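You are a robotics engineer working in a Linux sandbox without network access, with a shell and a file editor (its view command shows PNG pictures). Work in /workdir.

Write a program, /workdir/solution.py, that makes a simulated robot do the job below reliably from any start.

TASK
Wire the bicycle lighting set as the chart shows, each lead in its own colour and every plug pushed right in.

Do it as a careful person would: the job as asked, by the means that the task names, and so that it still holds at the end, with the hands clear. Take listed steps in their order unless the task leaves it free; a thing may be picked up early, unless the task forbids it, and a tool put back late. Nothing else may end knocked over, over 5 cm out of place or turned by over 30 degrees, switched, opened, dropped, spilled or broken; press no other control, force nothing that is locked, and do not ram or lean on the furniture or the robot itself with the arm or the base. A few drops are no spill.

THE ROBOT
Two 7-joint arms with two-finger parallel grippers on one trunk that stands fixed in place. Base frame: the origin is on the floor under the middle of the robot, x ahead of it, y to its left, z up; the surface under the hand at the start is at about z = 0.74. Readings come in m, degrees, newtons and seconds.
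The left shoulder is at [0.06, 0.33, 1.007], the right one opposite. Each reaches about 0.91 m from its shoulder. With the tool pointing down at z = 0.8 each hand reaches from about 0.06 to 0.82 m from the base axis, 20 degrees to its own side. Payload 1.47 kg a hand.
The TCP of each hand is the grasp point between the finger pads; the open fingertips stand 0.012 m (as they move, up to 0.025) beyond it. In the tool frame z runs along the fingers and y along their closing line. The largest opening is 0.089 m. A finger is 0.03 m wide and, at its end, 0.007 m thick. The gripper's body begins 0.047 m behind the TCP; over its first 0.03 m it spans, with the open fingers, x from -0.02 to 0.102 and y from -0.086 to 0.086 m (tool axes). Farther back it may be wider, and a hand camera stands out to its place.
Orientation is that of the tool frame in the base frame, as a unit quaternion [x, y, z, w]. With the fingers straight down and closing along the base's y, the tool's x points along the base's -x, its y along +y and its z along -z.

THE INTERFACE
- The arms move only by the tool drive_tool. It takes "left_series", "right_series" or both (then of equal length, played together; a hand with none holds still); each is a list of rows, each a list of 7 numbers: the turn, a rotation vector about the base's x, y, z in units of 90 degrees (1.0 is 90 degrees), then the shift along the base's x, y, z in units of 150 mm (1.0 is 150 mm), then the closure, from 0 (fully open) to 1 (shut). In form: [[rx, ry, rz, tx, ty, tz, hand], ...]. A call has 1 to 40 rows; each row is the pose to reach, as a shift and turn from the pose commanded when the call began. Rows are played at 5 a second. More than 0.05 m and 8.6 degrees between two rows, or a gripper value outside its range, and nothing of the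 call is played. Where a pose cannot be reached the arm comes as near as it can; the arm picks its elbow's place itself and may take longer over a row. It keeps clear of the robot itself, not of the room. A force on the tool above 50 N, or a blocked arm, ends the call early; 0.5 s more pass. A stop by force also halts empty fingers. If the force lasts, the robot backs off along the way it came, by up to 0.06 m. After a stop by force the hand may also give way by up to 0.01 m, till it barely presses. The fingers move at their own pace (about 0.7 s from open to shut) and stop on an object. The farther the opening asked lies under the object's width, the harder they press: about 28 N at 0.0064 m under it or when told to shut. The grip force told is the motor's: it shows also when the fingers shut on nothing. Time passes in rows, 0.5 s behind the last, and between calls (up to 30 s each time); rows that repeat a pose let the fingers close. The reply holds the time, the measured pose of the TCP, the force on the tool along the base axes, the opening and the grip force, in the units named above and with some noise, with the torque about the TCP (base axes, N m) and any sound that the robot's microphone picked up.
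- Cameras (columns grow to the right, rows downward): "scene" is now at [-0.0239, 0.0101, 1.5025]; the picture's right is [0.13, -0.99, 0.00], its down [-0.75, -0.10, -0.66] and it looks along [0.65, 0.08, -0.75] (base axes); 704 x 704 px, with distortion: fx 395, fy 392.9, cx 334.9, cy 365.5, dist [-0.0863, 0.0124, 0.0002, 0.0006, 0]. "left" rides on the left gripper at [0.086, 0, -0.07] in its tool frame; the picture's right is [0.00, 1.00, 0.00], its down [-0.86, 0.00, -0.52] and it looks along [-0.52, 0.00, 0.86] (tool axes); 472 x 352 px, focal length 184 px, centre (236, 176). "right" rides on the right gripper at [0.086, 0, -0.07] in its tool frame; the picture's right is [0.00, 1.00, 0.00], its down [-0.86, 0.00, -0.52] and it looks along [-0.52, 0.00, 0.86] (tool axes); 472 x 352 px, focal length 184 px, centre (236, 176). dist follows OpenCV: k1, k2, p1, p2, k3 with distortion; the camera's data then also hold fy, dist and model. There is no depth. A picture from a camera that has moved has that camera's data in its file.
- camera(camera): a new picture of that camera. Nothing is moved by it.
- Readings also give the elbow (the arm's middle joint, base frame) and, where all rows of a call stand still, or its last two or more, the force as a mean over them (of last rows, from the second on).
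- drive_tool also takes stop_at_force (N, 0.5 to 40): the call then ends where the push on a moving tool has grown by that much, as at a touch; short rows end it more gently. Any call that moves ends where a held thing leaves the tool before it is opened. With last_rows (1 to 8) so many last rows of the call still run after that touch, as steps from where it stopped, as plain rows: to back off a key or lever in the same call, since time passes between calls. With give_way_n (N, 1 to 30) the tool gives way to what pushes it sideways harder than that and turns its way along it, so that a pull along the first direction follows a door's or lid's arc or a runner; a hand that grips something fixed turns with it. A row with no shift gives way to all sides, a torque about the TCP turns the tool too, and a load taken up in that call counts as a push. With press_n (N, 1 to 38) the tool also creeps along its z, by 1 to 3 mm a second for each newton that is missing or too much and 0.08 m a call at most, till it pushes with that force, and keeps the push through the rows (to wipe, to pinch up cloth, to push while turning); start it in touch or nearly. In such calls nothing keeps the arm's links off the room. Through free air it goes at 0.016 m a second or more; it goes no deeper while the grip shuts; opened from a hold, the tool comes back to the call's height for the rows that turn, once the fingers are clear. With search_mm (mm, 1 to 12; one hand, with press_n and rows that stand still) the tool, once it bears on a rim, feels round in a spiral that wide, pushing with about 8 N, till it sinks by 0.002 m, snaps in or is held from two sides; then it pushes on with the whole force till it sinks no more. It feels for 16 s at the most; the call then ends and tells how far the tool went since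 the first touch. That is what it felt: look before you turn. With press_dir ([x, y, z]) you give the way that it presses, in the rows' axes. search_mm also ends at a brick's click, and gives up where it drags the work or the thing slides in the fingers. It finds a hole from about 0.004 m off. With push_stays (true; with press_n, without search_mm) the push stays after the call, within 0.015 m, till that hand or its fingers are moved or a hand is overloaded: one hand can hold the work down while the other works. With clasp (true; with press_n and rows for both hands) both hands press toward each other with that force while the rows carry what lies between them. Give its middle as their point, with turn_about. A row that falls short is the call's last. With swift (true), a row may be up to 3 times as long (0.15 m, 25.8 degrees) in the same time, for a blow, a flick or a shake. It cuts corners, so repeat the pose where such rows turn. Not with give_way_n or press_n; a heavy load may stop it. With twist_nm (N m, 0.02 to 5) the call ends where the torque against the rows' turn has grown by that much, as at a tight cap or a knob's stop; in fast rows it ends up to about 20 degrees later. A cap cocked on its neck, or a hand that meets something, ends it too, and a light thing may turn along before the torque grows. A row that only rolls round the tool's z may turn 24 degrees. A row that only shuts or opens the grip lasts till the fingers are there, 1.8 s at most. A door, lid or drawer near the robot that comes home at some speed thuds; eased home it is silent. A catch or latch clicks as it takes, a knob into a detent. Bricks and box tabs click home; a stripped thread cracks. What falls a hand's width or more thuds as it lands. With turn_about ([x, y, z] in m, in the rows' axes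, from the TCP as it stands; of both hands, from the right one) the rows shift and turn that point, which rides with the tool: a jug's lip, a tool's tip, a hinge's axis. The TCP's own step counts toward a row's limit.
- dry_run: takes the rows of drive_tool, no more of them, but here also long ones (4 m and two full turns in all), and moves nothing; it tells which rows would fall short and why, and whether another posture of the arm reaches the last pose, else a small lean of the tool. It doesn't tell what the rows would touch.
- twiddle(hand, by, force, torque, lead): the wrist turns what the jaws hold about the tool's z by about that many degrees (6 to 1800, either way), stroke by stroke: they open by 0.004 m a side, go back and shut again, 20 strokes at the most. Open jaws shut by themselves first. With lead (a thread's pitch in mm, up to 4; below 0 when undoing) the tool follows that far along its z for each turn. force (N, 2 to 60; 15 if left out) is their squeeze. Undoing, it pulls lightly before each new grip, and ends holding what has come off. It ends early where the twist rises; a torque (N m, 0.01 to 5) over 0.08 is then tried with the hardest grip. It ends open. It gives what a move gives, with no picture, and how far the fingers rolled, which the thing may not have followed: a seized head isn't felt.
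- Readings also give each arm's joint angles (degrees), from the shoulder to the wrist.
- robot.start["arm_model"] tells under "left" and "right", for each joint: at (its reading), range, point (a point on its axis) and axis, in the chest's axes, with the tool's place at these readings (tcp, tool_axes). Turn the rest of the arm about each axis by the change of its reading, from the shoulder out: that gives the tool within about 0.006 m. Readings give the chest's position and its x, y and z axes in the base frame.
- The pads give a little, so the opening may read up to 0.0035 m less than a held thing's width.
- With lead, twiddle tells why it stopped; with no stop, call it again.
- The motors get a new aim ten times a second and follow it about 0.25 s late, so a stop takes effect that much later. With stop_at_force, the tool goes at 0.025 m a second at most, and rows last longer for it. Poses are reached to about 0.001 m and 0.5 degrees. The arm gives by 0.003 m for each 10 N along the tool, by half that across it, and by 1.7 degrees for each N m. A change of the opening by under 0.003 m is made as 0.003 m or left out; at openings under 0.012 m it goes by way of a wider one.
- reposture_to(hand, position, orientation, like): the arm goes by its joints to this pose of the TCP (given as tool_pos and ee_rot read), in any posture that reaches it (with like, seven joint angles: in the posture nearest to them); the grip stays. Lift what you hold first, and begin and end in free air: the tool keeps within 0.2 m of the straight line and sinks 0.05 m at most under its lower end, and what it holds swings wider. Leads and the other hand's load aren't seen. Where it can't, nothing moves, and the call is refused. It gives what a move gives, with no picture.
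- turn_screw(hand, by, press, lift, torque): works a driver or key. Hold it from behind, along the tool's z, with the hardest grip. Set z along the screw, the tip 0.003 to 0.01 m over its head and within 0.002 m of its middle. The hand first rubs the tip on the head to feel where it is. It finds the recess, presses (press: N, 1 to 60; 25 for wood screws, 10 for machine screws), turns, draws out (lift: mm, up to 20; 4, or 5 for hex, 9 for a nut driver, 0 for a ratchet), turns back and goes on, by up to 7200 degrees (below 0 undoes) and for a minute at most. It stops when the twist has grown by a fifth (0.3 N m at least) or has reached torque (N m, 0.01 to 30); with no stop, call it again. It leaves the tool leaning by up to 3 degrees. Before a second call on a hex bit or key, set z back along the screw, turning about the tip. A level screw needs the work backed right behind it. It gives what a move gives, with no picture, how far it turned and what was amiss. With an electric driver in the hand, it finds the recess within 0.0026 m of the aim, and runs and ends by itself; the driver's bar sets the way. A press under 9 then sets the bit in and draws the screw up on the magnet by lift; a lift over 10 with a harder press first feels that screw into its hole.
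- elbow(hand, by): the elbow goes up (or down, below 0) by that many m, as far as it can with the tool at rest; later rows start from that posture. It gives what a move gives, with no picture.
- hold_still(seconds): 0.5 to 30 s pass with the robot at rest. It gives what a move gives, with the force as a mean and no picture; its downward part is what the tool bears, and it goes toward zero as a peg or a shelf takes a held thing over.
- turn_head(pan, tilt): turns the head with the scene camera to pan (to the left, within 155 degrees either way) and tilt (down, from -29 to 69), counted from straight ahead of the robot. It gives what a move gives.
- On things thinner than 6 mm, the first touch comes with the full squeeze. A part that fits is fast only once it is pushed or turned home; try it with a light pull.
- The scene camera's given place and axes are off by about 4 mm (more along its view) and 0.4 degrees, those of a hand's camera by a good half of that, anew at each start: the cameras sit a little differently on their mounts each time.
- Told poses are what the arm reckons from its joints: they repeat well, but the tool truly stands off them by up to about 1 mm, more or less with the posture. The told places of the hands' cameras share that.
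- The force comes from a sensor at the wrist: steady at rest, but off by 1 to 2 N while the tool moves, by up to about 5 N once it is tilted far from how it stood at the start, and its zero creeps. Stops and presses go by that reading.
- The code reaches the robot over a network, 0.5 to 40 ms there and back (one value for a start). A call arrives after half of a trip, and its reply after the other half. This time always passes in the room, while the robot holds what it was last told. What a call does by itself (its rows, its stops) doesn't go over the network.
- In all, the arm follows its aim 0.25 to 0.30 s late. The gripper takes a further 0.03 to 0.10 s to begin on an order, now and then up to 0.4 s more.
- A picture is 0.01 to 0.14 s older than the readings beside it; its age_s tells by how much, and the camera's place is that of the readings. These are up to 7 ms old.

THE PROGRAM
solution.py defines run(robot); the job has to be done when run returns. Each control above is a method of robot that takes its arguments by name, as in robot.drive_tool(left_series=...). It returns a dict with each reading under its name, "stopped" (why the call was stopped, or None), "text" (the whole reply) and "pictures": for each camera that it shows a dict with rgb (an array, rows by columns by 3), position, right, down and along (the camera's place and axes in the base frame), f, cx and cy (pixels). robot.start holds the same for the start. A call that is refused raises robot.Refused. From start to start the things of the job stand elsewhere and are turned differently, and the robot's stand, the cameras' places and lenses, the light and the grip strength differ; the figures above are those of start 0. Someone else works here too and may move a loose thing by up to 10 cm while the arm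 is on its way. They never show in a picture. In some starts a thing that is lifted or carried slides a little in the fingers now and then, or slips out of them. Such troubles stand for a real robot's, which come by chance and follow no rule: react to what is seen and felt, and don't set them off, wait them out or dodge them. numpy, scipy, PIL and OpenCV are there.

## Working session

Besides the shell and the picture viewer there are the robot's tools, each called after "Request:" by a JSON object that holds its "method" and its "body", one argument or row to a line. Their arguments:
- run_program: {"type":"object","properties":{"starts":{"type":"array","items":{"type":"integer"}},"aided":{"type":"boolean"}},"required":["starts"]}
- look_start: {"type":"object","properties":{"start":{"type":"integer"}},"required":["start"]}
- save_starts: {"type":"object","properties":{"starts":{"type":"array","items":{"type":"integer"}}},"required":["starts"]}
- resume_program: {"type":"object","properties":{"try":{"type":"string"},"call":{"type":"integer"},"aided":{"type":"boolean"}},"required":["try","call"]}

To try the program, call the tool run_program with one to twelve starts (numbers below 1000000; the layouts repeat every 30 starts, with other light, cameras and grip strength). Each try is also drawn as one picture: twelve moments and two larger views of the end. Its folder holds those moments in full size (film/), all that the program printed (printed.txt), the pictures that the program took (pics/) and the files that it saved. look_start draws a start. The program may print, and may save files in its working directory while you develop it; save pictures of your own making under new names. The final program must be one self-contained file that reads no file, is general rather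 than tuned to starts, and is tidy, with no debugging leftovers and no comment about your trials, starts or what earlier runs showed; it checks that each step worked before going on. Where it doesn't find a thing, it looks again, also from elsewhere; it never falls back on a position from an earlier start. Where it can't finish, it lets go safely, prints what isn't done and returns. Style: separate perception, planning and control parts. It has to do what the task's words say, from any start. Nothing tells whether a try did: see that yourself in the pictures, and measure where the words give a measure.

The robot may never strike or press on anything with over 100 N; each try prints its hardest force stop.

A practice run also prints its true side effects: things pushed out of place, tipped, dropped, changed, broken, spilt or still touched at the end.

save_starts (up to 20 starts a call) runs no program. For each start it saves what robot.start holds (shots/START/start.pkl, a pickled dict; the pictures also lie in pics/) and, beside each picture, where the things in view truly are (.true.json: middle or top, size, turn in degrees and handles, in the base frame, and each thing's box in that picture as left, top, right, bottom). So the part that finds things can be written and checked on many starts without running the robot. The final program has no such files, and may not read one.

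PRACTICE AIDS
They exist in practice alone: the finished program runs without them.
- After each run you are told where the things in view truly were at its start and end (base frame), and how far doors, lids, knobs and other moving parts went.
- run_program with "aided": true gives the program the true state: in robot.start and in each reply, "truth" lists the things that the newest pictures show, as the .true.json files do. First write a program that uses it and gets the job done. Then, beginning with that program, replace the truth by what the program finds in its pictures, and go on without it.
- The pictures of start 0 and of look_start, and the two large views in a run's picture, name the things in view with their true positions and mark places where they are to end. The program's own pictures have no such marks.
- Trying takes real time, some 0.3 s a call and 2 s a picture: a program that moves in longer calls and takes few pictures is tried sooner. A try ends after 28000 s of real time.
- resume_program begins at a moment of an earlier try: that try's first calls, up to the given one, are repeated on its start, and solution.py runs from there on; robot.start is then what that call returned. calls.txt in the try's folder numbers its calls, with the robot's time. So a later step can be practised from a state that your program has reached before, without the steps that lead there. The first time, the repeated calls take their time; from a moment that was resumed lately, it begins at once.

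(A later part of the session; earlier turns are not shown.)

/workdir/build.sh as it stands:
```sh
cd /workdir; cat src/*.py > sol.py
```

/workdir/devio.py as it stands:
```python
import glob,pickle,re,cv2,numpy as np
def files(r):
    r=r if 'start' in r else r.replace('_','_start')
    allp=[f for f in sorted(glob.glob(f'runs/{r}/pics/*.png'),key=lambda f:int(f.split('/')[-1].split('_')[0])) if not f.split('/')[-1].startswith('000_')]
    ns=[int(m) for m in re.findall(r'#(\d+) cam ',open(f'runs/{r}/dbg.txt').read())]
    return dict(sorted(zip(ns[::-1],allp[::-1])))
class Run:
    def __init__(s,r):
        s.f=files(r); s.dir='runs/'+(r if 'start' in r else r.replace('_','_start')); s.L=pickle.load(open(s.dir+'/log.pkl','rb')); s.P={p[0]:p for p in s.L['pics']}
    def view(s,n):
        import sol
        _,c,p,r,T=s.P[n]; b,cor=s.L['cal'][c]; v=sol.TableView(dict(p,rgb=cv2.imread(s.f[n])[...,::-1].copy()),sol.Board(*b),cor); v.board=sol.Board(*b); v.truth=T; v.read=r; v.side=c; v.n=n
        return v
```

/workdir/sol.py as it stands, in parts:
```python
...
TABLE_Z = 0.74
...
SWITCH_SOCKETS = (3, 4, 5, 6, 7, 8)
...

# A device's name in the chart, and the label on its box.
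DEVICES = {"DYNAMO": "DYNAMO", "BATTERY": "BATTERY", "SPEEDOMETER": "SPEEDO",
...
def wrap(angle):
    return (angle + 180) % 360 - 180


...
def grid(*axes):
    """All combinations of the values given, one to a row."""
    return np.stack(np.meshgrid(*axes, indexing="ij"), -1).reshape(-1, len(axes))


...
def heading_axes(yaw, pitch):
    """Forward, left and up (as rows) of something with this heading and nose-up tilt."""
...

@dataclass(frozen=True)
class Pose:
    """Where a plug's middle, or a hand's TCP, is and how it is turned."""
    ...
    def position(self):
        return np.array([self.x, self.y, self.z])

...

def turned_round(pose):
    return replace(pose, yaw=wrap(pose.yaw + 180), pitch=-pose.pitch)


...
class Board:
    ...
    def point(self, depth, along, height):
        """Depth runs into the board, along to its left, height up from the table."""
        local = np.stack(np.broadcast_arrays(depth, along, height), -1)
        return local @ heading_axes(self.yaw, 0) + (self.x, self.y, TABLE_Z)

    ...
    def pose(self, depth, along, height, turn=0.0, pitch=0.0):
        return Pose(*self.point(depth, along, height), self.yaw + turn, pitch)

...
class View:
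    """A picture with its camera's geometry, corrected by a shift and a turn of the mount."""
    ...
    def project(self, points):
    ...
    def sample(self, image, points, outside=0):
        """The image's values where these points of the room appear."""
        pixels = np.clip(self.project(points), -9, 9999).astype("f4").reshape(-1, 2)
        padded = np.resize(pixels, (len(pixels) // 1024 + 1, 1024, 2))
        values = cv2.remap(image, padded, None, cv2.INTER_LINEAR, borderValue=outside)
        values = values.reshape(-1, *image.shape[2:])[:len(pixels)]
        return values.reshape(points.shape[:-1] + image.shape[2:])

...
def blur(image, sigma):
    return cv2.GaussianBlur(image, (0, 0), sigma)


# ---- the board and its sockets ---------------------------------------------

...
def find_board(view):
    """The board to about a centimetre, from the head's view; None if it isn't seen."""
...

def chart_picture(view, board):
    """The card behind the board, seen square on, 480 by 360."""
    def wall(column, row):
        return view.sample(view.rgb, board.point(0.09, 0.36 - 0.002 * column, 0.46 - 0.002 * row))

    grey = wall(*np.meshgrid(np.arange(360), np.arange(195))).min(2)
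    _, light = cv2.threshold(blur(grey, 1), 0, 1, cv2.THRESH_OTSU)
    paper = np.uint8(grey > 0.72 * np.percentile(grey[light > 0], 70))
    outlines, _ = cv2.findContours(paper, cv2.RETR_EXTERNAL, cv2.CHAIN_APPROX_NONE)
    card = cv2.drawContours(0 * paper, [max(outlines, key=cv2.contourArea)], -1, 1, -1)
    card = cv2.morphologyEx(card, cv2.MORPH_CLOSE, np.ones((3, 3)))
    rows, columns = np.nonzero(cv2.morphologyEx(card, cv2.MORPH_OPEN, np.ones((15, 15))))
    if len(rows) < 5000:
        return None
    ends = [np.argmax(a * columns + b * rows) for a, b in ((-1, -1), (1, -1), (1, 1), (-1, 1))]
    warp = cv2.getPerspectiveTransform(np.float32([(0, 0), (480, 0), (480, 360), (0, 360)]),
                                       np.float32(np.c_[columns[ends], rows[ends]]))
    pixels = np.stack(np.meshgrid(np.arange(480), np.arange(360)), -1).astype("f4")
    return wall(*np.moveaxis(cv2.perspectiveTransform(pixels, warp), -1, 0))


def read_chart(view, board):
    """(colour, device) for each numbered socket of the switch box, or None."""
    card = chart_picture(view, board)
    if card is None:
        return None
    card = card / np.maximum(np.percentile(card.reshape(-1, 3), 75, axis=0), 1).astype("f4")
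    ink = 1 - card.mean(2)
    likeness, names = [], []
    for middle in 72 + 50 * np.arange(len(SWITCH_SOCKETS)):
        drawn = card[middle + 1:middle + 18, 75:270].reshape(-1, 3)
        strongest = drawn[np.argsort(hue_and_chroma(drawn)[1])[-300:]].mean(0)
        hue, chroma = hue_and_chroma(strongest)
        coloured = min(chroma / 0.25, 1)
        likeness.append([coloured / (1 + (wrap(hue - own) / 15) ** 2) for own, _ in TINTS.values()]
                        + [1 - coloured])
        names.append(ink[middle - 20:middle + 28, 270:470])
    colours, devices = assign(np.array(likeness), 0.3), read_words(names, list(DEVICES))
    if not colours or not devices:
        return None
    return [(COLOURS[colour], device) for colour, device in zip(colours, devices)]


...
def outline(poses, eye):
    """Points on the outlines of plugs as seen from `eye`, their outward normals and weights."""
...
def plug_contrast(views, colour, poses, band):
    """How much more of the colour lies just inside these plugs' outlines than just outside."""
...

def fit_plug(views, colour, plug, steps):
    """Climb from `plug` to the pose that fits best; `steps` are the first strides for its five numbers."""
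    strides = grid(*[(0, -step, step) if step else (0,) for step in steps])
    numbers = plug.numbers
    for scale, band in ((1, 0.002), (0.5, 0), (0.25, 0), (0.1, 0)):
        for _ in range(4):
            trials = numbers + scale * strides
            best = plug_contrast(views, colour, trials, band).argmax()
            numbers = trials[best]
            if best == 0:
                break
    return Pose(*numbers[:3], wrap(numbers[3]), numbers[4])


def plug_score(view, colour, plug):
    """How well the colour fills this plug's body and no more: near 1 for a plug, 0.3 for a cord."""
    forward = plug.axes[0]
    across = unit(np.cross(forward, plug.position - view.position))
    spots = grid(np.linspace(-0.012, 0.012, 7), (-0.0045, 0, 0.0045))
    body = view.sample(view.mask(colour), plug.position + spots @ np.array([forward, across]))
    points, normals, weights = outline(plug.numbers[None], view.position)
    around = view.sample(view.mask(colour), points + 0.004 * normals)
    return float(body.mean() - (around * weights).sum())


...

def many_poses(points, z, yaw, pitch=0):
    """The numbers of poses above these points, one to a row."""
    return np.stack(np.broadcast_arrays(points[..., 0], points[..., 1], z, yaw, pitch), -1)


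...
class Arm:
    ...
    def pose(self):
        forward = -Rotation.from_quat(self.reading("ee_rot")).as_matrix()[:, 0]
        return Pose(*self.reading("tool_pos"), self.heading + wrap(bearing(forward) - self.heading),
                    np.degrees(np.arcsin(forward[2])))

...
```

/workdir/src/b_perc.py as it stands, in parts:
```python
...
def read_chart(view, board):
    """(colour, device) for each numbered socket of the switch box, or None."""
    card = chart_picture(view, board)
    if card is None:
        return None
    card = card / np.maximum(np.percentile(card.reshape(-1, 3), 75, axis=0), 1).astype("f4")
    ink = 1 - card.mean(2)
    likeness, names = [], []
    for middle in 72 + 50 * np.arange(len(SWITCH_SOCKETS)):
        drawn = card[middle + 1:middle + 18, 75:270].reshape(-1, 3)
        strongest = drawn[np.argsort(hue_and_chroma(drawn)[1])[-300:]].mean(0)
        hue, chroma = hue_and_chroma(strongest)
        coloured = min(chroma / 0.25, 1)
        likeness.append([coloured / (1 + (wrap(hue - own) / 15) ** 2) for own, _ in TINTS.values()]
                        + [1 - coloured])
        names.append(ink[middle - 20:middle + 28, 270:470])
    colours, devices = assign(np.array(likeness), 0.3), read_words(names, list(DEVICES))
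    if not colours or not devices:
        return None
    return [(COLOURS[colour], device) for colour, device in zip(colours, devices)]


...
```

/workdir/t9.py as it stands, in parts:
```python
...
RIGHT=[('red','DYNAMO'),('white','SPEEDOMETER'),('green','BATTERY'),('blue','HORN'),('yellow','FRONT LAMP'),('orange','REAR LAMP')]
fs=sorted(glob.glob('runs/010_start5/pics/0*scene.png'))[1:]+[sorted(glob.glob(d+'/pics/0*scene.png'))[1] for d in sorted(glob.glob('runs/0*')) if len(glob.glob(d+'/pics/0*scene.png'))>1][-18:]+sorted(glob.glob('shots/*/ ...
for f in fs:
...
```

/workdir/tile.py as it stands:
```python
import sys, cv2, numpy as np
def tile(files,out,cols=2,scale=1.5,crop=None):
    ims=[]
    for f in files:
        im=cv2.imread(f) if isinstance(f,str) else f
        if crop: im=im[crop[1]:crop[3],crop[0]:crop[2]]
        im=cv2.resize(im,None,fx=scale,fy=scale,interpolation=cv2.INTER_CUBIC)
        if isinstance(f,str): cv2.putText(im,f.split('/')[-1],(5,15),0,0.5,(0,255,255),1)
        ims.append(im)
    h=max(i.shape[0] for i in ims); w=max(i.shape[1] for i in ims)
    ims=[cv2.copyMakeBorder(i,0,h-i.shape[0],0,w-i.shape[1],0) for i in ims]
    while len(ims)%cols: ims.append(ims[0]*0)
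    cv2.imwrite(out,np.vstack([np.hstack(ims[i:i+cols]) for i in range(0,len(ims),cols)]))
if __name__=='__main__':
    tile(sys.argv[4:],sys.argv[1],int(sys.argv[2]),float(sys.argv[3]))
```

View /workdir/v/a.png

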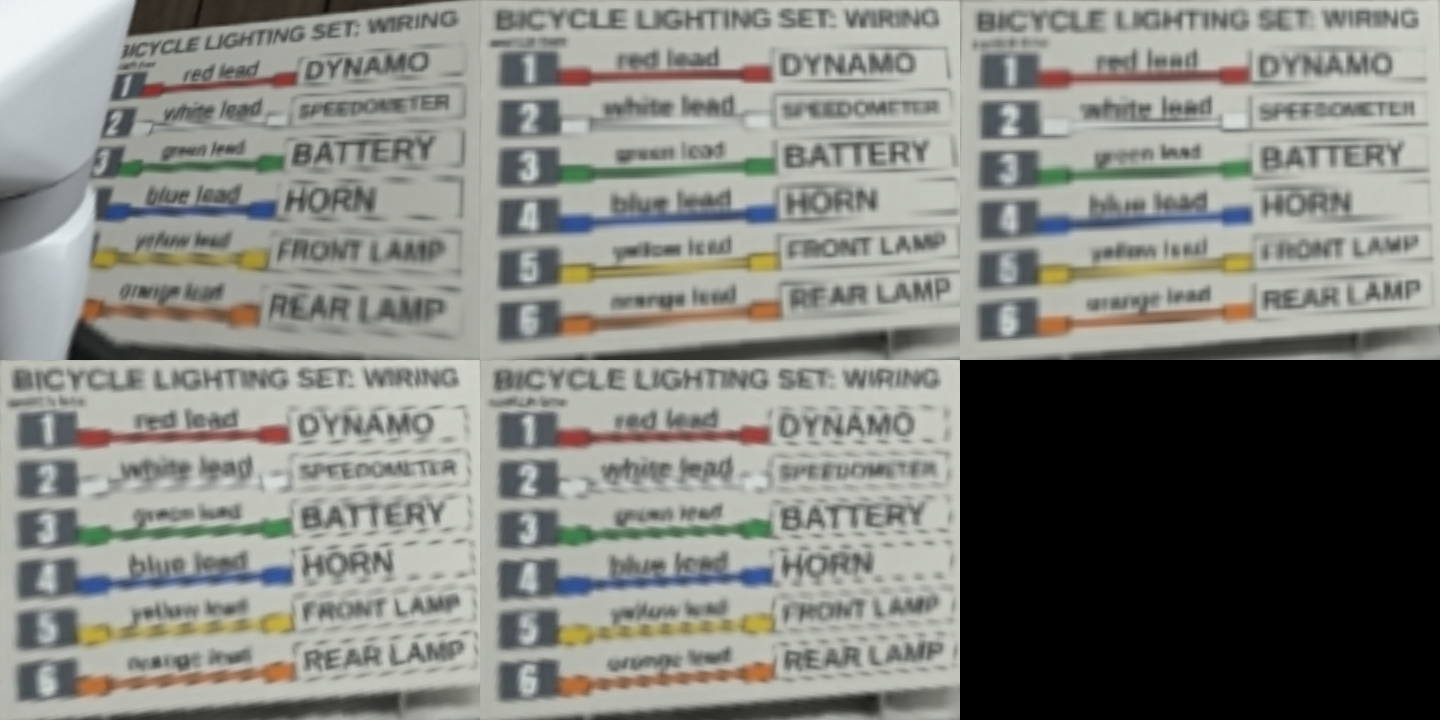

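```bash
cd /workdir; cat > t14.py <<'E'
import sys,json,cv2,numpy as np,glob,time,os
from sol import *
import sol
from tile import tile
ims=[]
fs=[sorted(glob.glob(d+'/pics/0*scene.png'))[1] for d in sorted(glob.glob('runs/01*')) if len(glob.glob(d+'/pics/0*scene.png'))>1]
for f in fs:
    p=json.load(open(f[:-4]+'.json')); p['rgb']=cv2.imread(f)[...,::-1].copy()
    view=View(p); board=find_board(view)
    def wall(column, row):
        return view.sample(view.rgb, board.point(0.09, 0.36 - 0.002 * column, 0.46 - 0.002 * row))
    im=wall(*np.meshgrid(np.arange(360), np.arange(225)))[...,::-1].copy()
    cv2.putText(im,f.split('/')[1]+' %.3f %.3f'%(board.x,board.y),(3,13),0,0.4,(0,255,255),1)
    ims.append(im)
tile(ims,'v/a.png',4,1)
E
python t14.py; python - <<'E'
import json,glob
f=sorted(glob.glob('/workdir/shots/*/pics/000_scene.true.json'))
print(len(f))
for x in f[:30]:
    d=json.load(open(x)); 
    L=d if isinstance(d,list) else d.get('things',d)
    print(x.split('/')[3],[ (t) for t in L if 'chart' in str(t).lower()][:1])
E
```

```text
30
0 []
1 []
10 []
11 []
12 []
13 []
14 []
15 []
16 []
17 []
18 []
19 []
2 []
20 []
21 []
22 []
23 []
24 []
25 []
26 []
27 []
28 []
29 []
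3 []
4 []
5 []
6 []
7 []
8 []
9 []
```

View /workdir/v/a.png

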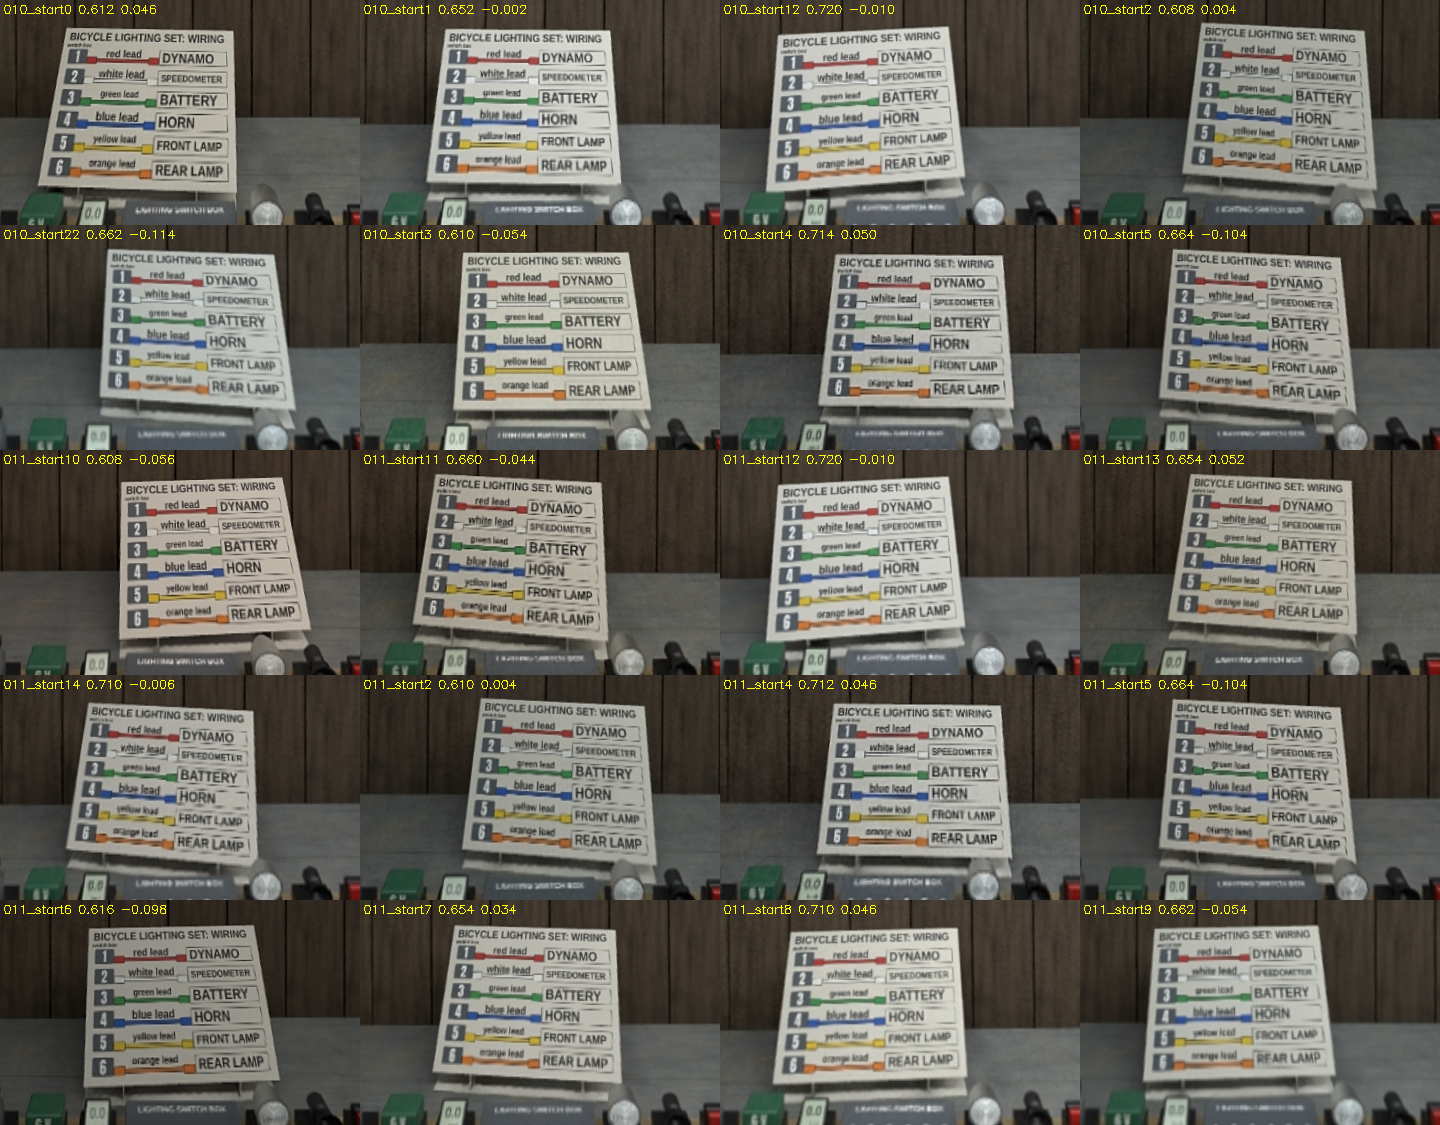

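```bash
cd /workdir; cat > t15.py <<'E'
import sys,json,cv2,numpy as np,glob,time,os
from sol import *
import sol
fs=[sorted(glob.glob(d+'/pics/0*scene.png'))[1] for d in sorted(glob.glob('runs/01*')) if len(glob.glob(d+'/pics/0*scene.png'))>1]
D=[]
for f in fs:
    p=json.load(open(f[:-4]+'.json')); p['rgb']=cv2.imread(f)[...,::-1].copy()
    view=View(p); board=find_board(view)
    def wall(column, row):
        return view.sample(view.rgb, board.point(0.09, 0.36 - 0.002 * column, 0.46 - 0.002 * row))
    grey = wall(*np.meshgrid(np.arange(360), np.arange(195))).min(2)
    _, light = cv2.threshold(blur(grey, 1), 0, 1, cv2.THRESH_OTSU)
    paper = np.uint8(grey > 0.72 * np.percentile(grey[light > 0], 70))
    outlines, _ = cv2.findContours(paper, cv2.RETR_EXTERNAL, cv2.CHAIN_APPROX_NONE)
    card = cv2.drawContours(0 * paper, [max(outlines, key=cv2.contourArea)], -1, 1, -1)
    card = cv2.morphologyEx(card, cv2.MORPH_CLOSE, np.ones((3, 3)))
    rows, columns = np.nonzero(cv2.morphologyEx(card, cv2.MORPH_OPEN, np.ones((15, 15))))
    ends = [np.argmax(a * columns + b * rows) for a, b in ((-1, -1), (1, -1), (1, 1), (-1, 1))]
    px=view.project(board.point(0.09,0.36-0.002*columns[ends],0.46-0.002*rows[ends]))
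    D.append((view,board,px,f))
def corners(b,g,q):
    W,lean,z=g; H=W*0.75
    c=b.pose(q[0],q[1],z,q[2],-lean)
    return c.position+np.array([(0,W/2,H),(0,-W/2,H),(0,-W/2,0),(0,W/2,0)])@c.axes
def err(x):
    return np.concatenate([(v.project(corners(b,x[:3],x[3+3*i:6+3*i]))-px).ravel() for i,(v,b,px,f) in enumerate(D)])
r=least_squares(err,np.r_[0.4,15,0.05,np.tile([0.15,0,0],len(D))],loss='soft_l1')
print(r.x[:3]); E=r.fun.reshape(len(D),-1)
for i,d in enumerate(D): print(d[3].split('/')[1],r.x[3+3*i:6+3*i].round(3),E[i].round(1), d[0].position.round(3))
E
python t15.py
```

```text
[ 4814.2021682     21.15749725 -8650.75284045]
010_start0 [ 9.225627e+03  1.627274e+03 -2.243000e+00] [ 0.3  0.3 -0.3  0.6 -1.7 -0.4  4.1  0.2] [-0.022  0.     1.504]
010_start1 [ 9.860471e+03  4.756360e+02 -1.298000e+00] [-1.7 -0.7  0.9 -0.9 -1.   0.7  2.4  0.3] [-0.022  0.     1.504]
010_start12 [1.0735881e+04 6.9128500e+02 5.6030000e+00] [ 0.5 -0.5 -0.5  0.3 -4.2  0.2  2.9  0.6] [-0.022  0.     1.504]
010_start2 [ 9.351481e+03 -3.226370e+02 -5.410000e+00] [-0.5 -0.9  0.5 -0.3 -2.   0.3  2.6  0.8] [-0.022  0.     1.504]
010_start22 [ 1.0135623e+04 -1.8549480e+03 -4.3530000e+00] [ 0.2 -0.8 -0.1 -0.1 -3.3  0.3  1.3  1. ] [-0.022 -0.     1.504]
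010_start3 [ 9.290227e+03 -9.546580e+02 -3.800000e-02] [ 0.6  0.1 -0.4  0.2 -3.7  0.2  1.3  0.1] [-0.022  0.     1.504]
010_start4 [ 1.0696111e+04  2.6908700e+02 -1.2260000e+00] [ 0.  -0.6 -0.1 -0.2 -1.4  0.4  2.8  0.8] [-0.022  0.     1.504]
010_start5 [ 1.0129608e+04 -1.1947310e+03 -4.9250000e+00] [ 0.4 -0.4 -0.3 -1.6 -2.8  1.9  2.5  0.7] [-0.022 -0.     1.504]
011_start10 [ 9.266139e+03 -1.595051e+03  3.244000e+00] [-0.4 -1.2  3.5 -1.7 -1.8  0.3  0.3  1.4] [-0.021 -0.     1.503]
011_start11 [ 1.0000913e+04  2.9302900e+02 -5.8790000e+00] [ 0.1 -0.2 -0.2 -0.3 -1.6  0.3  3.2  0.6] [-0.022 -0.     1.504]
011_start12 [1.0734548e+04 6.9272200e+02 5.6030000e+00] [ 0.5 -0.5 -0.5  0.3 -4.2  0.2  2.9  0.6] [-0.022  0.     1.504]
011_start13 [ 1.0065752e+04  6.6732400e+02 -5.2660000e+00] [-1.  -2.2  0.5 -1.3 -0.9  1.   3.2  0.8] [-0.022  0.     1.504]
011_start14 [ 1.0628364e+04  4.9939600e+02 -7.4250000e+00] [-1.6 -2.7 -0.1 -0.7  0.4  2.4  1.   0.1] [-0.022  0.     1.504]
011_start2 [ 9.367063e+03 -2.939610e+02 -5.200000e+00] [-0.6 -0.6  0.5 -0.3 -1.9  0.2  2.5  0.6] [-0.022  0.     1.504]
011_start4 [ 1.0704751e+04  2.1924300e+02 -1.4890000e+00] [ 0.3 -0.4 -0.3 -0.4 -1.6  0.6  2.3  0.6] [-0.022  0.     1.504]
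011_start5 [ 1.0118129e+04 -1.2038900e+03 -5.1160000e+00] [ 0.7 -0.3 -0.7 -1.3 -2.5  2.2  2.8  0.7] [-0.022 -0.     1.504]
011_start6 [ 9.416021e+03 -1.247766e+03  2.012000e+00] [ 0.8 -0.1 -0.4  0.1 -3.9  0.3  0.7  0.3] [-0.022 -0.     1.504]
011_start7 [ 1.007094e+04  7.965880e+02 -3.819000e+00] [-1.8 -2.2  0.9 -1.2 -0.9  0.9  1.8  0.6] [-0.022  0.     1.504]
011_start8 [1.0723101e+04 1.2413720e+03 2.5370000e+00] [-0.8 -1.3  0.7 -0.6 -1.9  0.5  2.4  0.8] [-0.022 -0.     1.504]
011_start9 [ 1.0030358e+04 -3.3121000e+01 -1.9740000e+00] [-0.9 -1.3  0.8  3.2  2.1 -4.4 -1.8  0.2] [-0.022 -0.     1.504]
```

```bash
cd /workdir; sed -i 's/W,lean,z=g; H=W\*0.75/W,lean,H=g; z=0.04/; s/np.r_\[0.4,15,0.05,/np.r_[0.4,15,0.3,/' t15.py; python t15.py
```

```text
[ 0.41605306 27.68211762  0.29913099]
010_start0 [ 0.139  0.095 -1.966] [ 0.8  0.9 -0.2  0.8 -0.8 -0.9  0.2  0.1] [-0.022  0.     1.504]
010_start1 [ 0.153  0.037 -1.341] [-1.4 -0.2  0.8 -0.4  0.5  0.2 -0.2 -0.3] [-0.022  0.     1.504]
010_start12 [0.158 0.071 5.399] [ 0.7  0.4 -0.4  1.4 -1.8 -0.3  0.8 -0. ] [-0.022  0.     1.504]
010_start2 [ 0.154 -0.036 -5.337] [-0.2 -0.4  0.2  0.1 -0.1 -0.1  0.   0.3] [-0.022  0.     1.504]
010_start22 [ 0.167 -0.045 -4.377] [ 0.3 -0.2 -0.3  0.5 -0.2 -0.2  0.2  0.2] [-0.022 -0.     1.504]
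010_start3 [ 0.147 -0.029 -0.009] [ 0.9  0.6 -0.7  0.6 -0.1 -0.2 -0.  -0.3] [-0.022  0.     1.504]
010_start4 [ 0.162 -0.029 -1.36 ] [ 0.1 -0.  -0.3  0.5 -0.1 -0.1  0.4  0. ] [-0.022  0.     1.504]
010_start5 [ 1.630e-01 -1.000e-03 -4.929e+00] [ 0.4  0.2 -0.6 -1.  -0.6  1.5  0.9  0. ] [-0.022 -0.     1.504]
011_start10 [ 0.147 -0.08   3.025] [-1.7 -1.2  2.1 -1.5  1.7 -0.1 -1.4  0.7] [-0.021 -0.     1.503]
011_start11 [ 0.157  0.064 -5.749] [ 0.4  0.5 -0.3  0.3 -0.4 -0.2  0.3  0. ] [-0.022 -0.     1.504]
011_start12 [0.158 0.071 5.401] [ 0.7  0.4 -0.4  1.4 -1.8 -0.3  0.8 -0. ] [-0.022  0.     1.504]
011_start13 [ 1.680e-01  4.000e-03 -5.091e+00] [-0.6 -1.4  0.6 -0.6  0.3  0.4 -0.3  0.2] [-0.022  0.     1.504]
011_start14 [ 0.162  0.044 -6.262] [-1.  -1.6  0.5 -0.8  2.5  0.8 -0.9 -0.2] [-0.022  0.     1.504]
011_start2 [ 0.154 -0.036 -5.121] [-0.2 -0.1  0.3  0.1  0.  -0.1 -0.1  0. ] [-0.022  0.     1.504]
011_start4 [ 0.165 -0.026 -1.486] [ 0.4  0.3 -0.4  0.2 -0.1 -0.1  0.1 -0. ] [-0.022  0.     1.504]
011_start5 [ 1.630e-01 -1.000e-03 -5.106e+00] [ 0.6  0.2 -1.2 -0.8 -0.5  1.7  1.   0. ] [-0.022 -0.     1.504]
011_start6 [ 0.152 -0.011  1.979] [ 1.1  0.4 -0.7  0.6 -0.2 -0.2 -0.  -0.1] [-0.022 -0.     1.504]
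011_start7 [ 0.169  0.035 -3.667] [-1.  -1.4  1.3 -0.7  0.7  0.3 -1.   0.1] [-0.022  0.     1.504]
011_start8 [0.167 0.067 2.688] [-0.5 -0.4  0.9  0.1 -0.2 -0.4 -0.1  0.3] [-0.022 -0.     1.504]
011_start9 [ 0.158  0.05  -1.216] [-0.7 -0.5  0.6  3.1  4.3 -5.7 -3.3 -0. ] [-0.022 -0.     1.504]
```

```bash
cd /workdir; cp -r src src_011; python - <<'E'
import re
p='src/b_perc.py'; s=open(p).read()
a=s.index('def chart_picture'); b=s.index('def read_chart')
s=s[:a]+'''def chart_picture(view, board):
    """The card that leans behind the board, seen square on, 480 by 360."""
    run = np.linspace(-0.95, 0.95, 12)
    rim = np.vstack([grid([0], (-1, 1), run), grid([0], run, (-1, 1))]) * CARD_HALF

    def contrast(cards, band):
        spokes = rim @ heading_axes(cards[:, 3], cards[:, 4])
        inside, outside = (view.sample(view.log_grey, cards[:, None, :3] + scale * spokes)
                           for scale in (1 - band, 1 + band))
        return (inside - outside).mean(1)

    depth, along, turn = grid(np.arange(0.16, 0.3, 0.008), np.arange(-0.2, 0.2, 0.008),
                              np.arange(-20, 21, 2)).T
    cards = many_poses(board.point(depth, along, 0), TABLE_Z + CARD_HEIGHT, board.yaw + turn, -CARD_LEAN)
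    card = climb(contrast, cards[contrast(cards, 0.035).argmax()], (0.004, 0.004, 0.004, 1, 1),
                 bands=(0.025, 0.015, 0.015, 0.015))
    left, up = np.meshgrid(np.linspace(1, -1, 480), np.linspace(1, -1, 360))
    return view.sample(view.rgb, card.position + (np.dstack([0 * up, left, up]) * CARD_HALF) @ card.axes)


'''+s[b:]
s=s.replace('''    card = chart_picture(view, board)
    if card is None:
        return None
''','''    card = chart_picture(view, board)
''')
a=s.index('def fit_plug'); b=s.index('def plug_score')
s=s[:a]+'''def fit_plug(views, colour, plug, steps):
    return climb(lambda poses, band: plug_contrast(views, colour, poses, band), plug.numbers, steps,
                 bands=(0.002, 0, 0, 0))


'''+s[b:]
s=s.replace('''# ---- the board and its sockets''','''def climb(contrast, numbers, steps, bands):
    """From a pose's five numbers to the pose with the most contrast across its outline.

    It goes in four rounds of ever shorter steps; `bands` are how far from the outline each looks.
    """
    strides = grid(*[(0, -step, step) if step else (0,) for step in steps])
    for scale, band in zip((1, 0.5, 0.25, 0.1), bands):
        for _ in range(4):
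            trials = numbers + scale * strides
            best = contrast(trials, band).argmax()
            numbers = trials[best]
            if best == 0:
                break
    return Pose(*numbers[:3], wrap(numbers[3]), numbers[4])


# ---- the board and its sockets''')
open(p,'w').write(s)
p='src/c_plan.py'; s=open(p).read()
a=s.index('def many_poses'); b=s.index('@dataclass(frozen=True)\nclass Grip')
mp=s[a:b]; s=s[:a]+s[b:]
open(p,'w').write(s)
p='src/a_head.py'; s=open(p).read()
s=s.replace('def turned_round',mp+'def turned_round')
s=s.replace('''# A device's name in the chart''','''# The chart's card: its half sizes, the height of its middle, and how far it leans back.
CARD_HALF = np.array([0, 0.208, 0.15])
CARD_HEIGHT = 0.172
CARD_LEAN = 27.7

# A device's name in the chart''')
open(p,'w').write(s)
E
sh build.sh; cat > t14.py <<'E'
import sys,json,cv2,numpy as np,glob,time,os
from sol import *
import sol
from tile import tile
ims=[]
fs=[sorted(glob.glob(d+'/pics/0*scene.png'))[1] for d in sorted(glob.glob('runs/01*')) if len(glob.glob(d+'/pics/0*scene.png'))>1]
for f in fs:
    p=json.load(open(f[:-4]+'.json')); p['rgb']=cv2.imread(f)[...,::-1].copy()
    view=View(p); board=find_board(view)
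    im=chart_picture(view,board)[...,::-1].copy()
    for m in 72+50*np.arange(6): cv2.rectangle(im,(270,int(m)-20),(470,int(m)+28),(0,0,255)); cv2.rectangle(im,(75,int(m)+1),(270,int(m)+18),(255,0,0))
    ims.append(cv2.resize(im,None,fx=0.7,fy=0.7,interpolation=cv2.INTER_AREA))
tile(ims,'v/a.png',5,1)
E
python t14.py; python t9.py
```

```text
runs/010_start5/pics/005_scene.png OK [(1.39, 0.82), (0.38, 0.68)] 7.8
runs/010_start5/pics/007_scene.png OK [(1.38, 0.82), (0.45, 0.67)] 5.5
runs/010_start5/pics/009_scene.png OK [(1.39, 0.84), (0.42, 0.73)] 6.3
runs/010_start5/pics/011_scene.png OK [(1.39, 0.83), (0.45, 0.69)] 6.3
runs/010_start12/pics/005_scene.png OK [(1.37, 0.83), (0.36, 0.72)] 6.5
runs/010_start2/pics/005_scene.png OK [(1.38, 0.82), (0.36, 0.72)] 7.8
runs/010_start22/pics/005_scene.png OK [(1.38, 0.81), (0.37, 0.68)] 7.9
runs/010_start3/pics/005_scene.png OK [(1.38, 0.82), (0.42, 0.75)] 8.5
runs/010_start4/pics/005_scene.png OK [(1.38, 0.81), (0.23, 0.68)] 5.7
runs/010_start5/pics/005_scene.png OK [(1.39, 0.82), (0.38, 0.68)] 5.6
runs/011_start10/pics/005_scene.png OK [(1.39, 0.81), (0.34, 0.7)] 5.5
runs/011_start11/pics/005_scene.png OK [(1.39, 0.79), (0.35, 0.69)] 6.2
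runs/011_start12/pics/005_scene.png OK [(1.37, 0.84), (0.36, 0.72)] 7.0
runs/011_start13/pics/005_scene.png OK [(1.39, 0.83), (0.41, 0.72)] 7.1
runs/011_start14/pics/005_scene.png OK [(1.38, 0.83), (0.34, 0.68)] 7.0
runs/011_start2/pics/005_scene.png OK [(1.39, 0.82), (0.37, 0.73)] 7.1
runs/011_start4/pics/005_scene.png OK [(1.38, 0.81), (0.3, 0.67)] 7.0
runs/011_start5/pics/005_scene.png OK [(1.38, 0.82), (0.36, 0.67)] 7.0
runs/011_start6/pics/005_scene.png OK [(1.39, 0.82), (0.43, 0.74)] 6.7
runs/011_start7/pics/005_scene.png OK [(1.39, 0.82), (0.34, 0.69)] 7.4
runs/011_start8/pics/005_scene.png OK [(1.38, 0.82), (0.4, 0.69)] 7.5
runs/011_start9/pics/005_scene.png OK [(1.37, 0.85), (0.27, 0.63)] 6.9
shots/0/pics/000_scene.png OK [(1.38, 0.82), (0.44, 0.72)] 7.6
shots/1/pics/000_scene.png OK [(1.38, 0.82), (0.35, 0.67)] 7.2
shots/10/pics/000_scene.png OK [(1.38, 0.78), (0.16, 0.41)] 7.3
shots/11/pics/000_scene.png OK [(1.38, 0.82), (0.38, 0.73)] 6.4
shots/12/pics/000_scene.png OK [(1.37, 0.83), (0.43, 0.73)] 7.2
shots/13/pics/000_scene.png OK [(1.38, 0.81), (0.41, 0.65)] 6.8
shots/14/pics/000_scene.png None [] 0.0
shots/15/pics/000_scene.png None [] 0.0
shots/16/pics/000_scene.png OK [(1.37, 0.8), (0.39, 0.63)] 6.3
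shots/17/pics/000_scene.png OK [(1.38, 0.79), (0.44, 0.75)] 6.0
shots/18/pics/000_scene.png OK [(1.35, 0.85), (0.34, 0.74)] 7.3
shots/19/pics/000_scene.png OK [(1.37, 0.8), (0.39, 0.64)] 6.8
shots/2/pics/000_scene.png None [(1.38, 0.85), (0.04, 0.34)] 5.9
shots/20/pics/000_scene.png OK [(1.37, 0.8), (0.49, 0.76)] 5.7
shots/21/pics/000_scene.png OK [(1.39, 0.82), (0.33, 0.59)] 4.8
shots/22/pics/000_scene.png OK [(1.36, 0.83), (0.41, 0.71)] 8.0
shots/23/pics/000_scene.png None [(1.37, 0.8), (0.07, 0.39)] 5.7
shots/24/pics/000_scene.png OK [(1.35, 0.84), (0.35, 0.7)] 5.5
shots/25/pics/000_scene.png OK [(1.38, 0.8), (0.4, 0.68)] 4.6
shots/26/pics/000_scene.png OK [(1.36, 0.82), (0.16, 0.4)] 5.9
shots/27/pics/000_scene.png OK [(1.38, 0.83), (0.33, 0.64)] 6.1
shots/28/pics/000_scene.png None [(0.03, 0.01), (0.19, 0.54)] 5.9
shots/29/pics/000_scene.png OK [(1.37, 0.83), (0.45, 0.7)] 7.6
shots/3/pics/000_scene.png OK [(1.38, 0.83), (0.33, 0.55)] 5.7
shots/4/pics/000_scene.png OK [(1.39, 0.81), (0.33, 0.56)] 6.4
shots/5/pics/000_scene.png OK [(1.38, 0.84), (0.37, 0.68)] 6.4
shots/6/pics/000_scene.png None [(1.38, 0.84), (0.02, 0.39)] 6.3
shots/7/pics/000_scene.png OK [(1.38, 0.83), (0.44, 0.71)] 5.7
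shots/8/pics/000_scene.png OK [(1.35, 0.84), (0.44, 0.69)] 6.1
shots/9/pics/000_scene.png OK [(1.35, 0.84), (0.27, 0.63)] 5.7
runs/010_start0 ['DYNAMO', 'BATTERY', 'SPEEDO', 'FRONT', 'HORN', 'REAR'] [(0.32, 0.63)]
runs/010_start1 ['DYNAMO', 'BATTERY', 'SPEEDO', 'FRONT', 'HORN', 'REAR'] [(0.34, 0.61)]
runs/010_start12 ['DYNAMO', 'BATTERY', 'SPEEDO', 'FRONT', 'HORN', 'REAR'] [(0.59, 0.74)]
runs/010_start2 ['DYNAMO', 'BATTERY', 'SPEEDO', 'FRONT', 'HORN', 'REAR'] [(0.56, 0.71)]
runs/010_start22 ['DYNAMO', 'BATTERY', 'SPEEDO', 'FRONT', 'HORN', 'REAR'] [(0.49, 0.69)]
runs/010_start3 ['DYNAMO', 'BATTERY', 'SPEEDO', 'FRONT', 'HORN', 'REAR'] [(0.43, 0.66)]
runs/010_start4 ['DYNAMO', 'BATTERY', 'SPEEDO', 'FRONT', 'HORN', 'REAR'] [(0.58, 0.72)]
```

View /workdir/v/a.png

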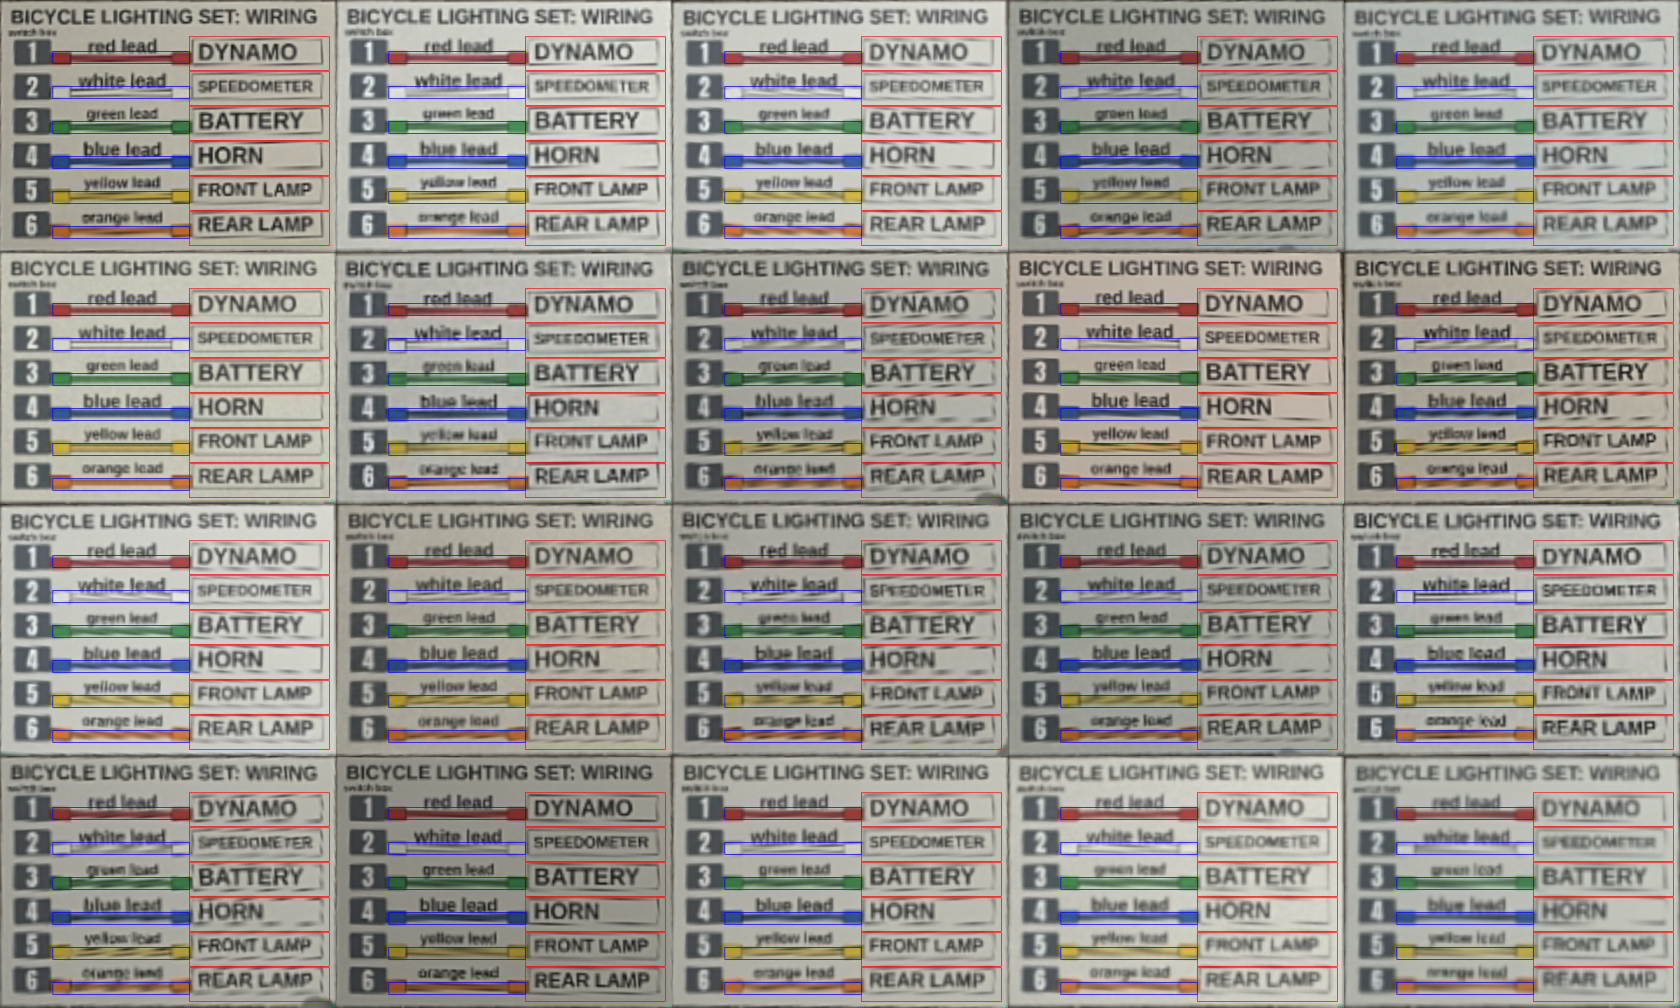

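```bash
cd /workdir; python - <<'E'
p='src/b_perc.py'; s=open(p).read()
s=s.replace("for middle in 72 + 50 * np.arange(len(SWITCH_SOCKETS)):","for top in 50 + 49 * np.arange(len(SWITCH_SOCKETS)):")
s=s.replace("card[middle + 1:middle + 18, 75:270]","card[top + 25:top + 42, 75:270]")
s=s.replace("ink[middle - 20:middle + 28, 270:470]","ink[top:top + 48, 270:470]")
open(p,'w').write(s)
E
sh build.sh; python lg.py 011_10
```

```text
 => chart: 1 - red - DYNAMO => chart: 2 - white - SPEEDOMETER => chart: 3 - green - BATTERY => chart: 4 - blue - HORN => chart: 5 - yellow - FRONT LAMP => chart: 6 - orange - REAR LAMP
S33 W(yellow, right0/72, (556,-190,746 y21), 9  True short [ 0.3 -1.3  0.6] False short [-2.9 -1.5  2.5] => yellow plug is in
S83 W(yellow, left0/20, (530,-130,746 y22), 7  True short [-0.8 -1.  -0.1] => yellow plug is in
S112 W(orange, right0/72, (461,-287,746 y-13), 11  True short [ 0.8 -0.9  0.2] [F#148 -12.1, 2.7, 2.0] False short [-2.5 -1.3  3.1] => orange plug is in
S159 W(orange, left0/20, (480,-223,746 y44), 8 => the left arm can't carry the orange plug that
S167 W(orange, left0/20, (480,-223,746 y44), 8 => the left arm can't carry the orange plug that
S175 P(orange, right1/20, (480,-223,746 y45), (439,-237,746 y49) 
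S196 W(orange, left0/20, (441,-233,746 y56), 8 => the left arm can't carry the orange plug that
S204 W(orange, left0/20, (441,-234,746 y55), 8 => the left arm can't carry the orange plug that
S212 P(orange, right1/20, (441,-234,746 y56), (439,-237,746 y49) 
S233 W(orange, left0/20, (441,-233,746 y57), 8 => the left arm can't carry the orange plug that
S241 W(orange, left0/20, (441,-234,746 y57), 8 => the left arm can't carry the orange plug that
S249 P(orange, right1/20, (441,-234,746 y57), (439,-237,746 y49) 
S270 W(orange, left0/20, (442,-232,746 y56), 8 => the left arm can't carry the orange plug that
S278 W(orange, left0/20, (442,-233,746 y56), 8 => the left arm can't carry the orange plug that
S286 S(blue right0/20 (452,28,742 y-130) end (424,-327,773 y-169)  short1.9
S307 S(blue right0/20 (381,-237,742 y-101) end (275,63,773 y-77)  short1.8
S328 W(blue, right0/72, (451,-5,746 y-7), 10 HL short8.6 => the fingers met something beside the blue plu
S346 W(blue, right0/20, (441,19,746 y-42), 6 HL short6.9 => the fingers met something beside the blue plu
S364 S(blue right0/20 (269,75,742 y-102) end (326,-169,773 y-122) L => something lies close to the blue cord
S376 S(blue right0/20 (287,98,742 y-133) end (336,-252,773 y-124)  short1.9
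S397 W(blue, right0/58, (529,-245,746 y1), 6  True short [ 0.1 -1.3  1.8] [F#434 -14.7, -1.0, 4.3] False short [-2.5 -1.5  2.1] => blue plug is in
S445 W(blue, right0/72, (507,-277,746 y-25), 10  True short [ 0.3 -1.2  0.1] => blue plug is in
S472 S(red right0/20 (372,217,742 y-169) end (311,23,773 y-49) 
S493 W(red, left0/72, (487,37,746 y-8), 0 H True short [-1.3 -1.3  0.8] => red plug is in
S520 W(red, right0/20, (483,165,746 y-79), 3  True short [-0.2 -1.5  0. ] => red plug is in
S547 W(white, left0/20, (504,257,746 y24), 4 H True short [ 0.  -1.1 -0.2] => white plug is in
S575 W(white, left0/20, (479,308,746 y76), 2  True short [-1.4 -1.  -0.1] => white plug is in
S602 S(green right1/20 (309,-479,742 y109) end (296,-0,773 y147)  short1.8
S624 W(green, left0/20, (428,137,746 y61), 5  True short [-0.5 -1.3 -0.1] => green plug is in
S653 W(green, left0/40, (366,186,746 y86), 1  True short [-1.3 -1.3  0.8] => green plug is in
S682 W(orange, left0/20, (442,-233,746 y65), 8 => the left arm can't carry the orange plug that
S690 W(orange, left0/20, (442,-234,746 y65), 8 => the left arm can't carry the orange plug that
S698 P(orange, right1/20, (442,-233,746 y65), (379,-192,746 y59) CHL => the fingers can't get at the orange plug
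S710 S(orange right1/20 (415,-282,745 y54) end (355,-312,773 y35)  short1.7
S730 W(orange, left0/20, (390,-267,746 y72), 8 => the left arm can't carry the orange plug that
S738 W(orange, left0/20, (389,-266,746 y73), 8 => the left arm can't carry the orange plug that
S746 P(orange, right1/20, (390,-267,746 y72), (379,-192,746 y69) 
S767 W(orange, left0/20, (382,-190,746 y82), 8  True short [-1.  -1.1  0. ] => orange plug is in
S767 inspect [] [F#828 -13.1, 0.3, 3.6] False short [-3.3 -1.5  1.4] [F#860 -12.4, 1.9, 3.0] False short [-3.2 -1.5  2.2] [F#886 -13.0, 2.7, 4.2] False short [-2.9 -1.2  1.9] => all leads are in
```

```bash
cd /workdir; cat scenes.py; python scenes.py 011_10:30-2000
```

```text
import sys,cv2,re,numpy as np
from devio import *
from tile import tile
import sol
ims=[]
for x in sys.argv[1:]:
    r,_,rng=x.partition(':'); R=Run(r); lo,hi=[int(v) for v in (rng or '0-9999').split('-')]; txt=open(R.dir+'/dbg.txt').read(); last=None
    for n,f in R.f.items():
        if 'scene' in f and lo<=n<=hi and n>12:
            v=R.view(n); res=.0025; a,d=np.meshgrid(np.arange(.58,-.58,-res),np.arange(.07,-.42,-res)); im=v.sample(v.rgb,v.board.point(d,a,0.004))[...,::-1].copy()
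            if last is not None and (np.abs(cv2.GaussianBlur(im.astype('f4')-last,(0,0),1)).max(2)>30).sum()<15: im=ims[-1]; new=False
            else: last=im.astype('f4'); im=cv2.convertScaleAbs(im,alpha=120/v.table_colour.mean()); new=True
            m=re.search(r'(wire|shift|place) \[, \w+\((\w+),? (\S+?),? \((\S+?),(\S+?),.*',txt[txt.index(f'#{n} cam'):])
            def px(x,y): l=v.board.local(np.array([float(x),float(y),0])/1000); return int((.58-l[1])/res),int((.07-l[0])/res)
            if m:
                cv2.circle(im,px(*m.groups()[3:5]),6,(255,0,255) if m[1]!='shift' else (255,255,0),1)
                e=re.search(r'end \((\S+?),(\S+?),',m[0])
                if e: cv2.drawMarker(im,px(*e.groups()),(255,255,0),cv2.MARKER_CROSS,5)
            if new: cv2.putText(im,f'{r}:{n} '+(' '.join(m.groups()[:3]) if m else ''),(3,190),0,0.45,(0,255,255),1); ims.append(im)
tile(ims,'v/a.png',4,1); print(len(ims))
26
```

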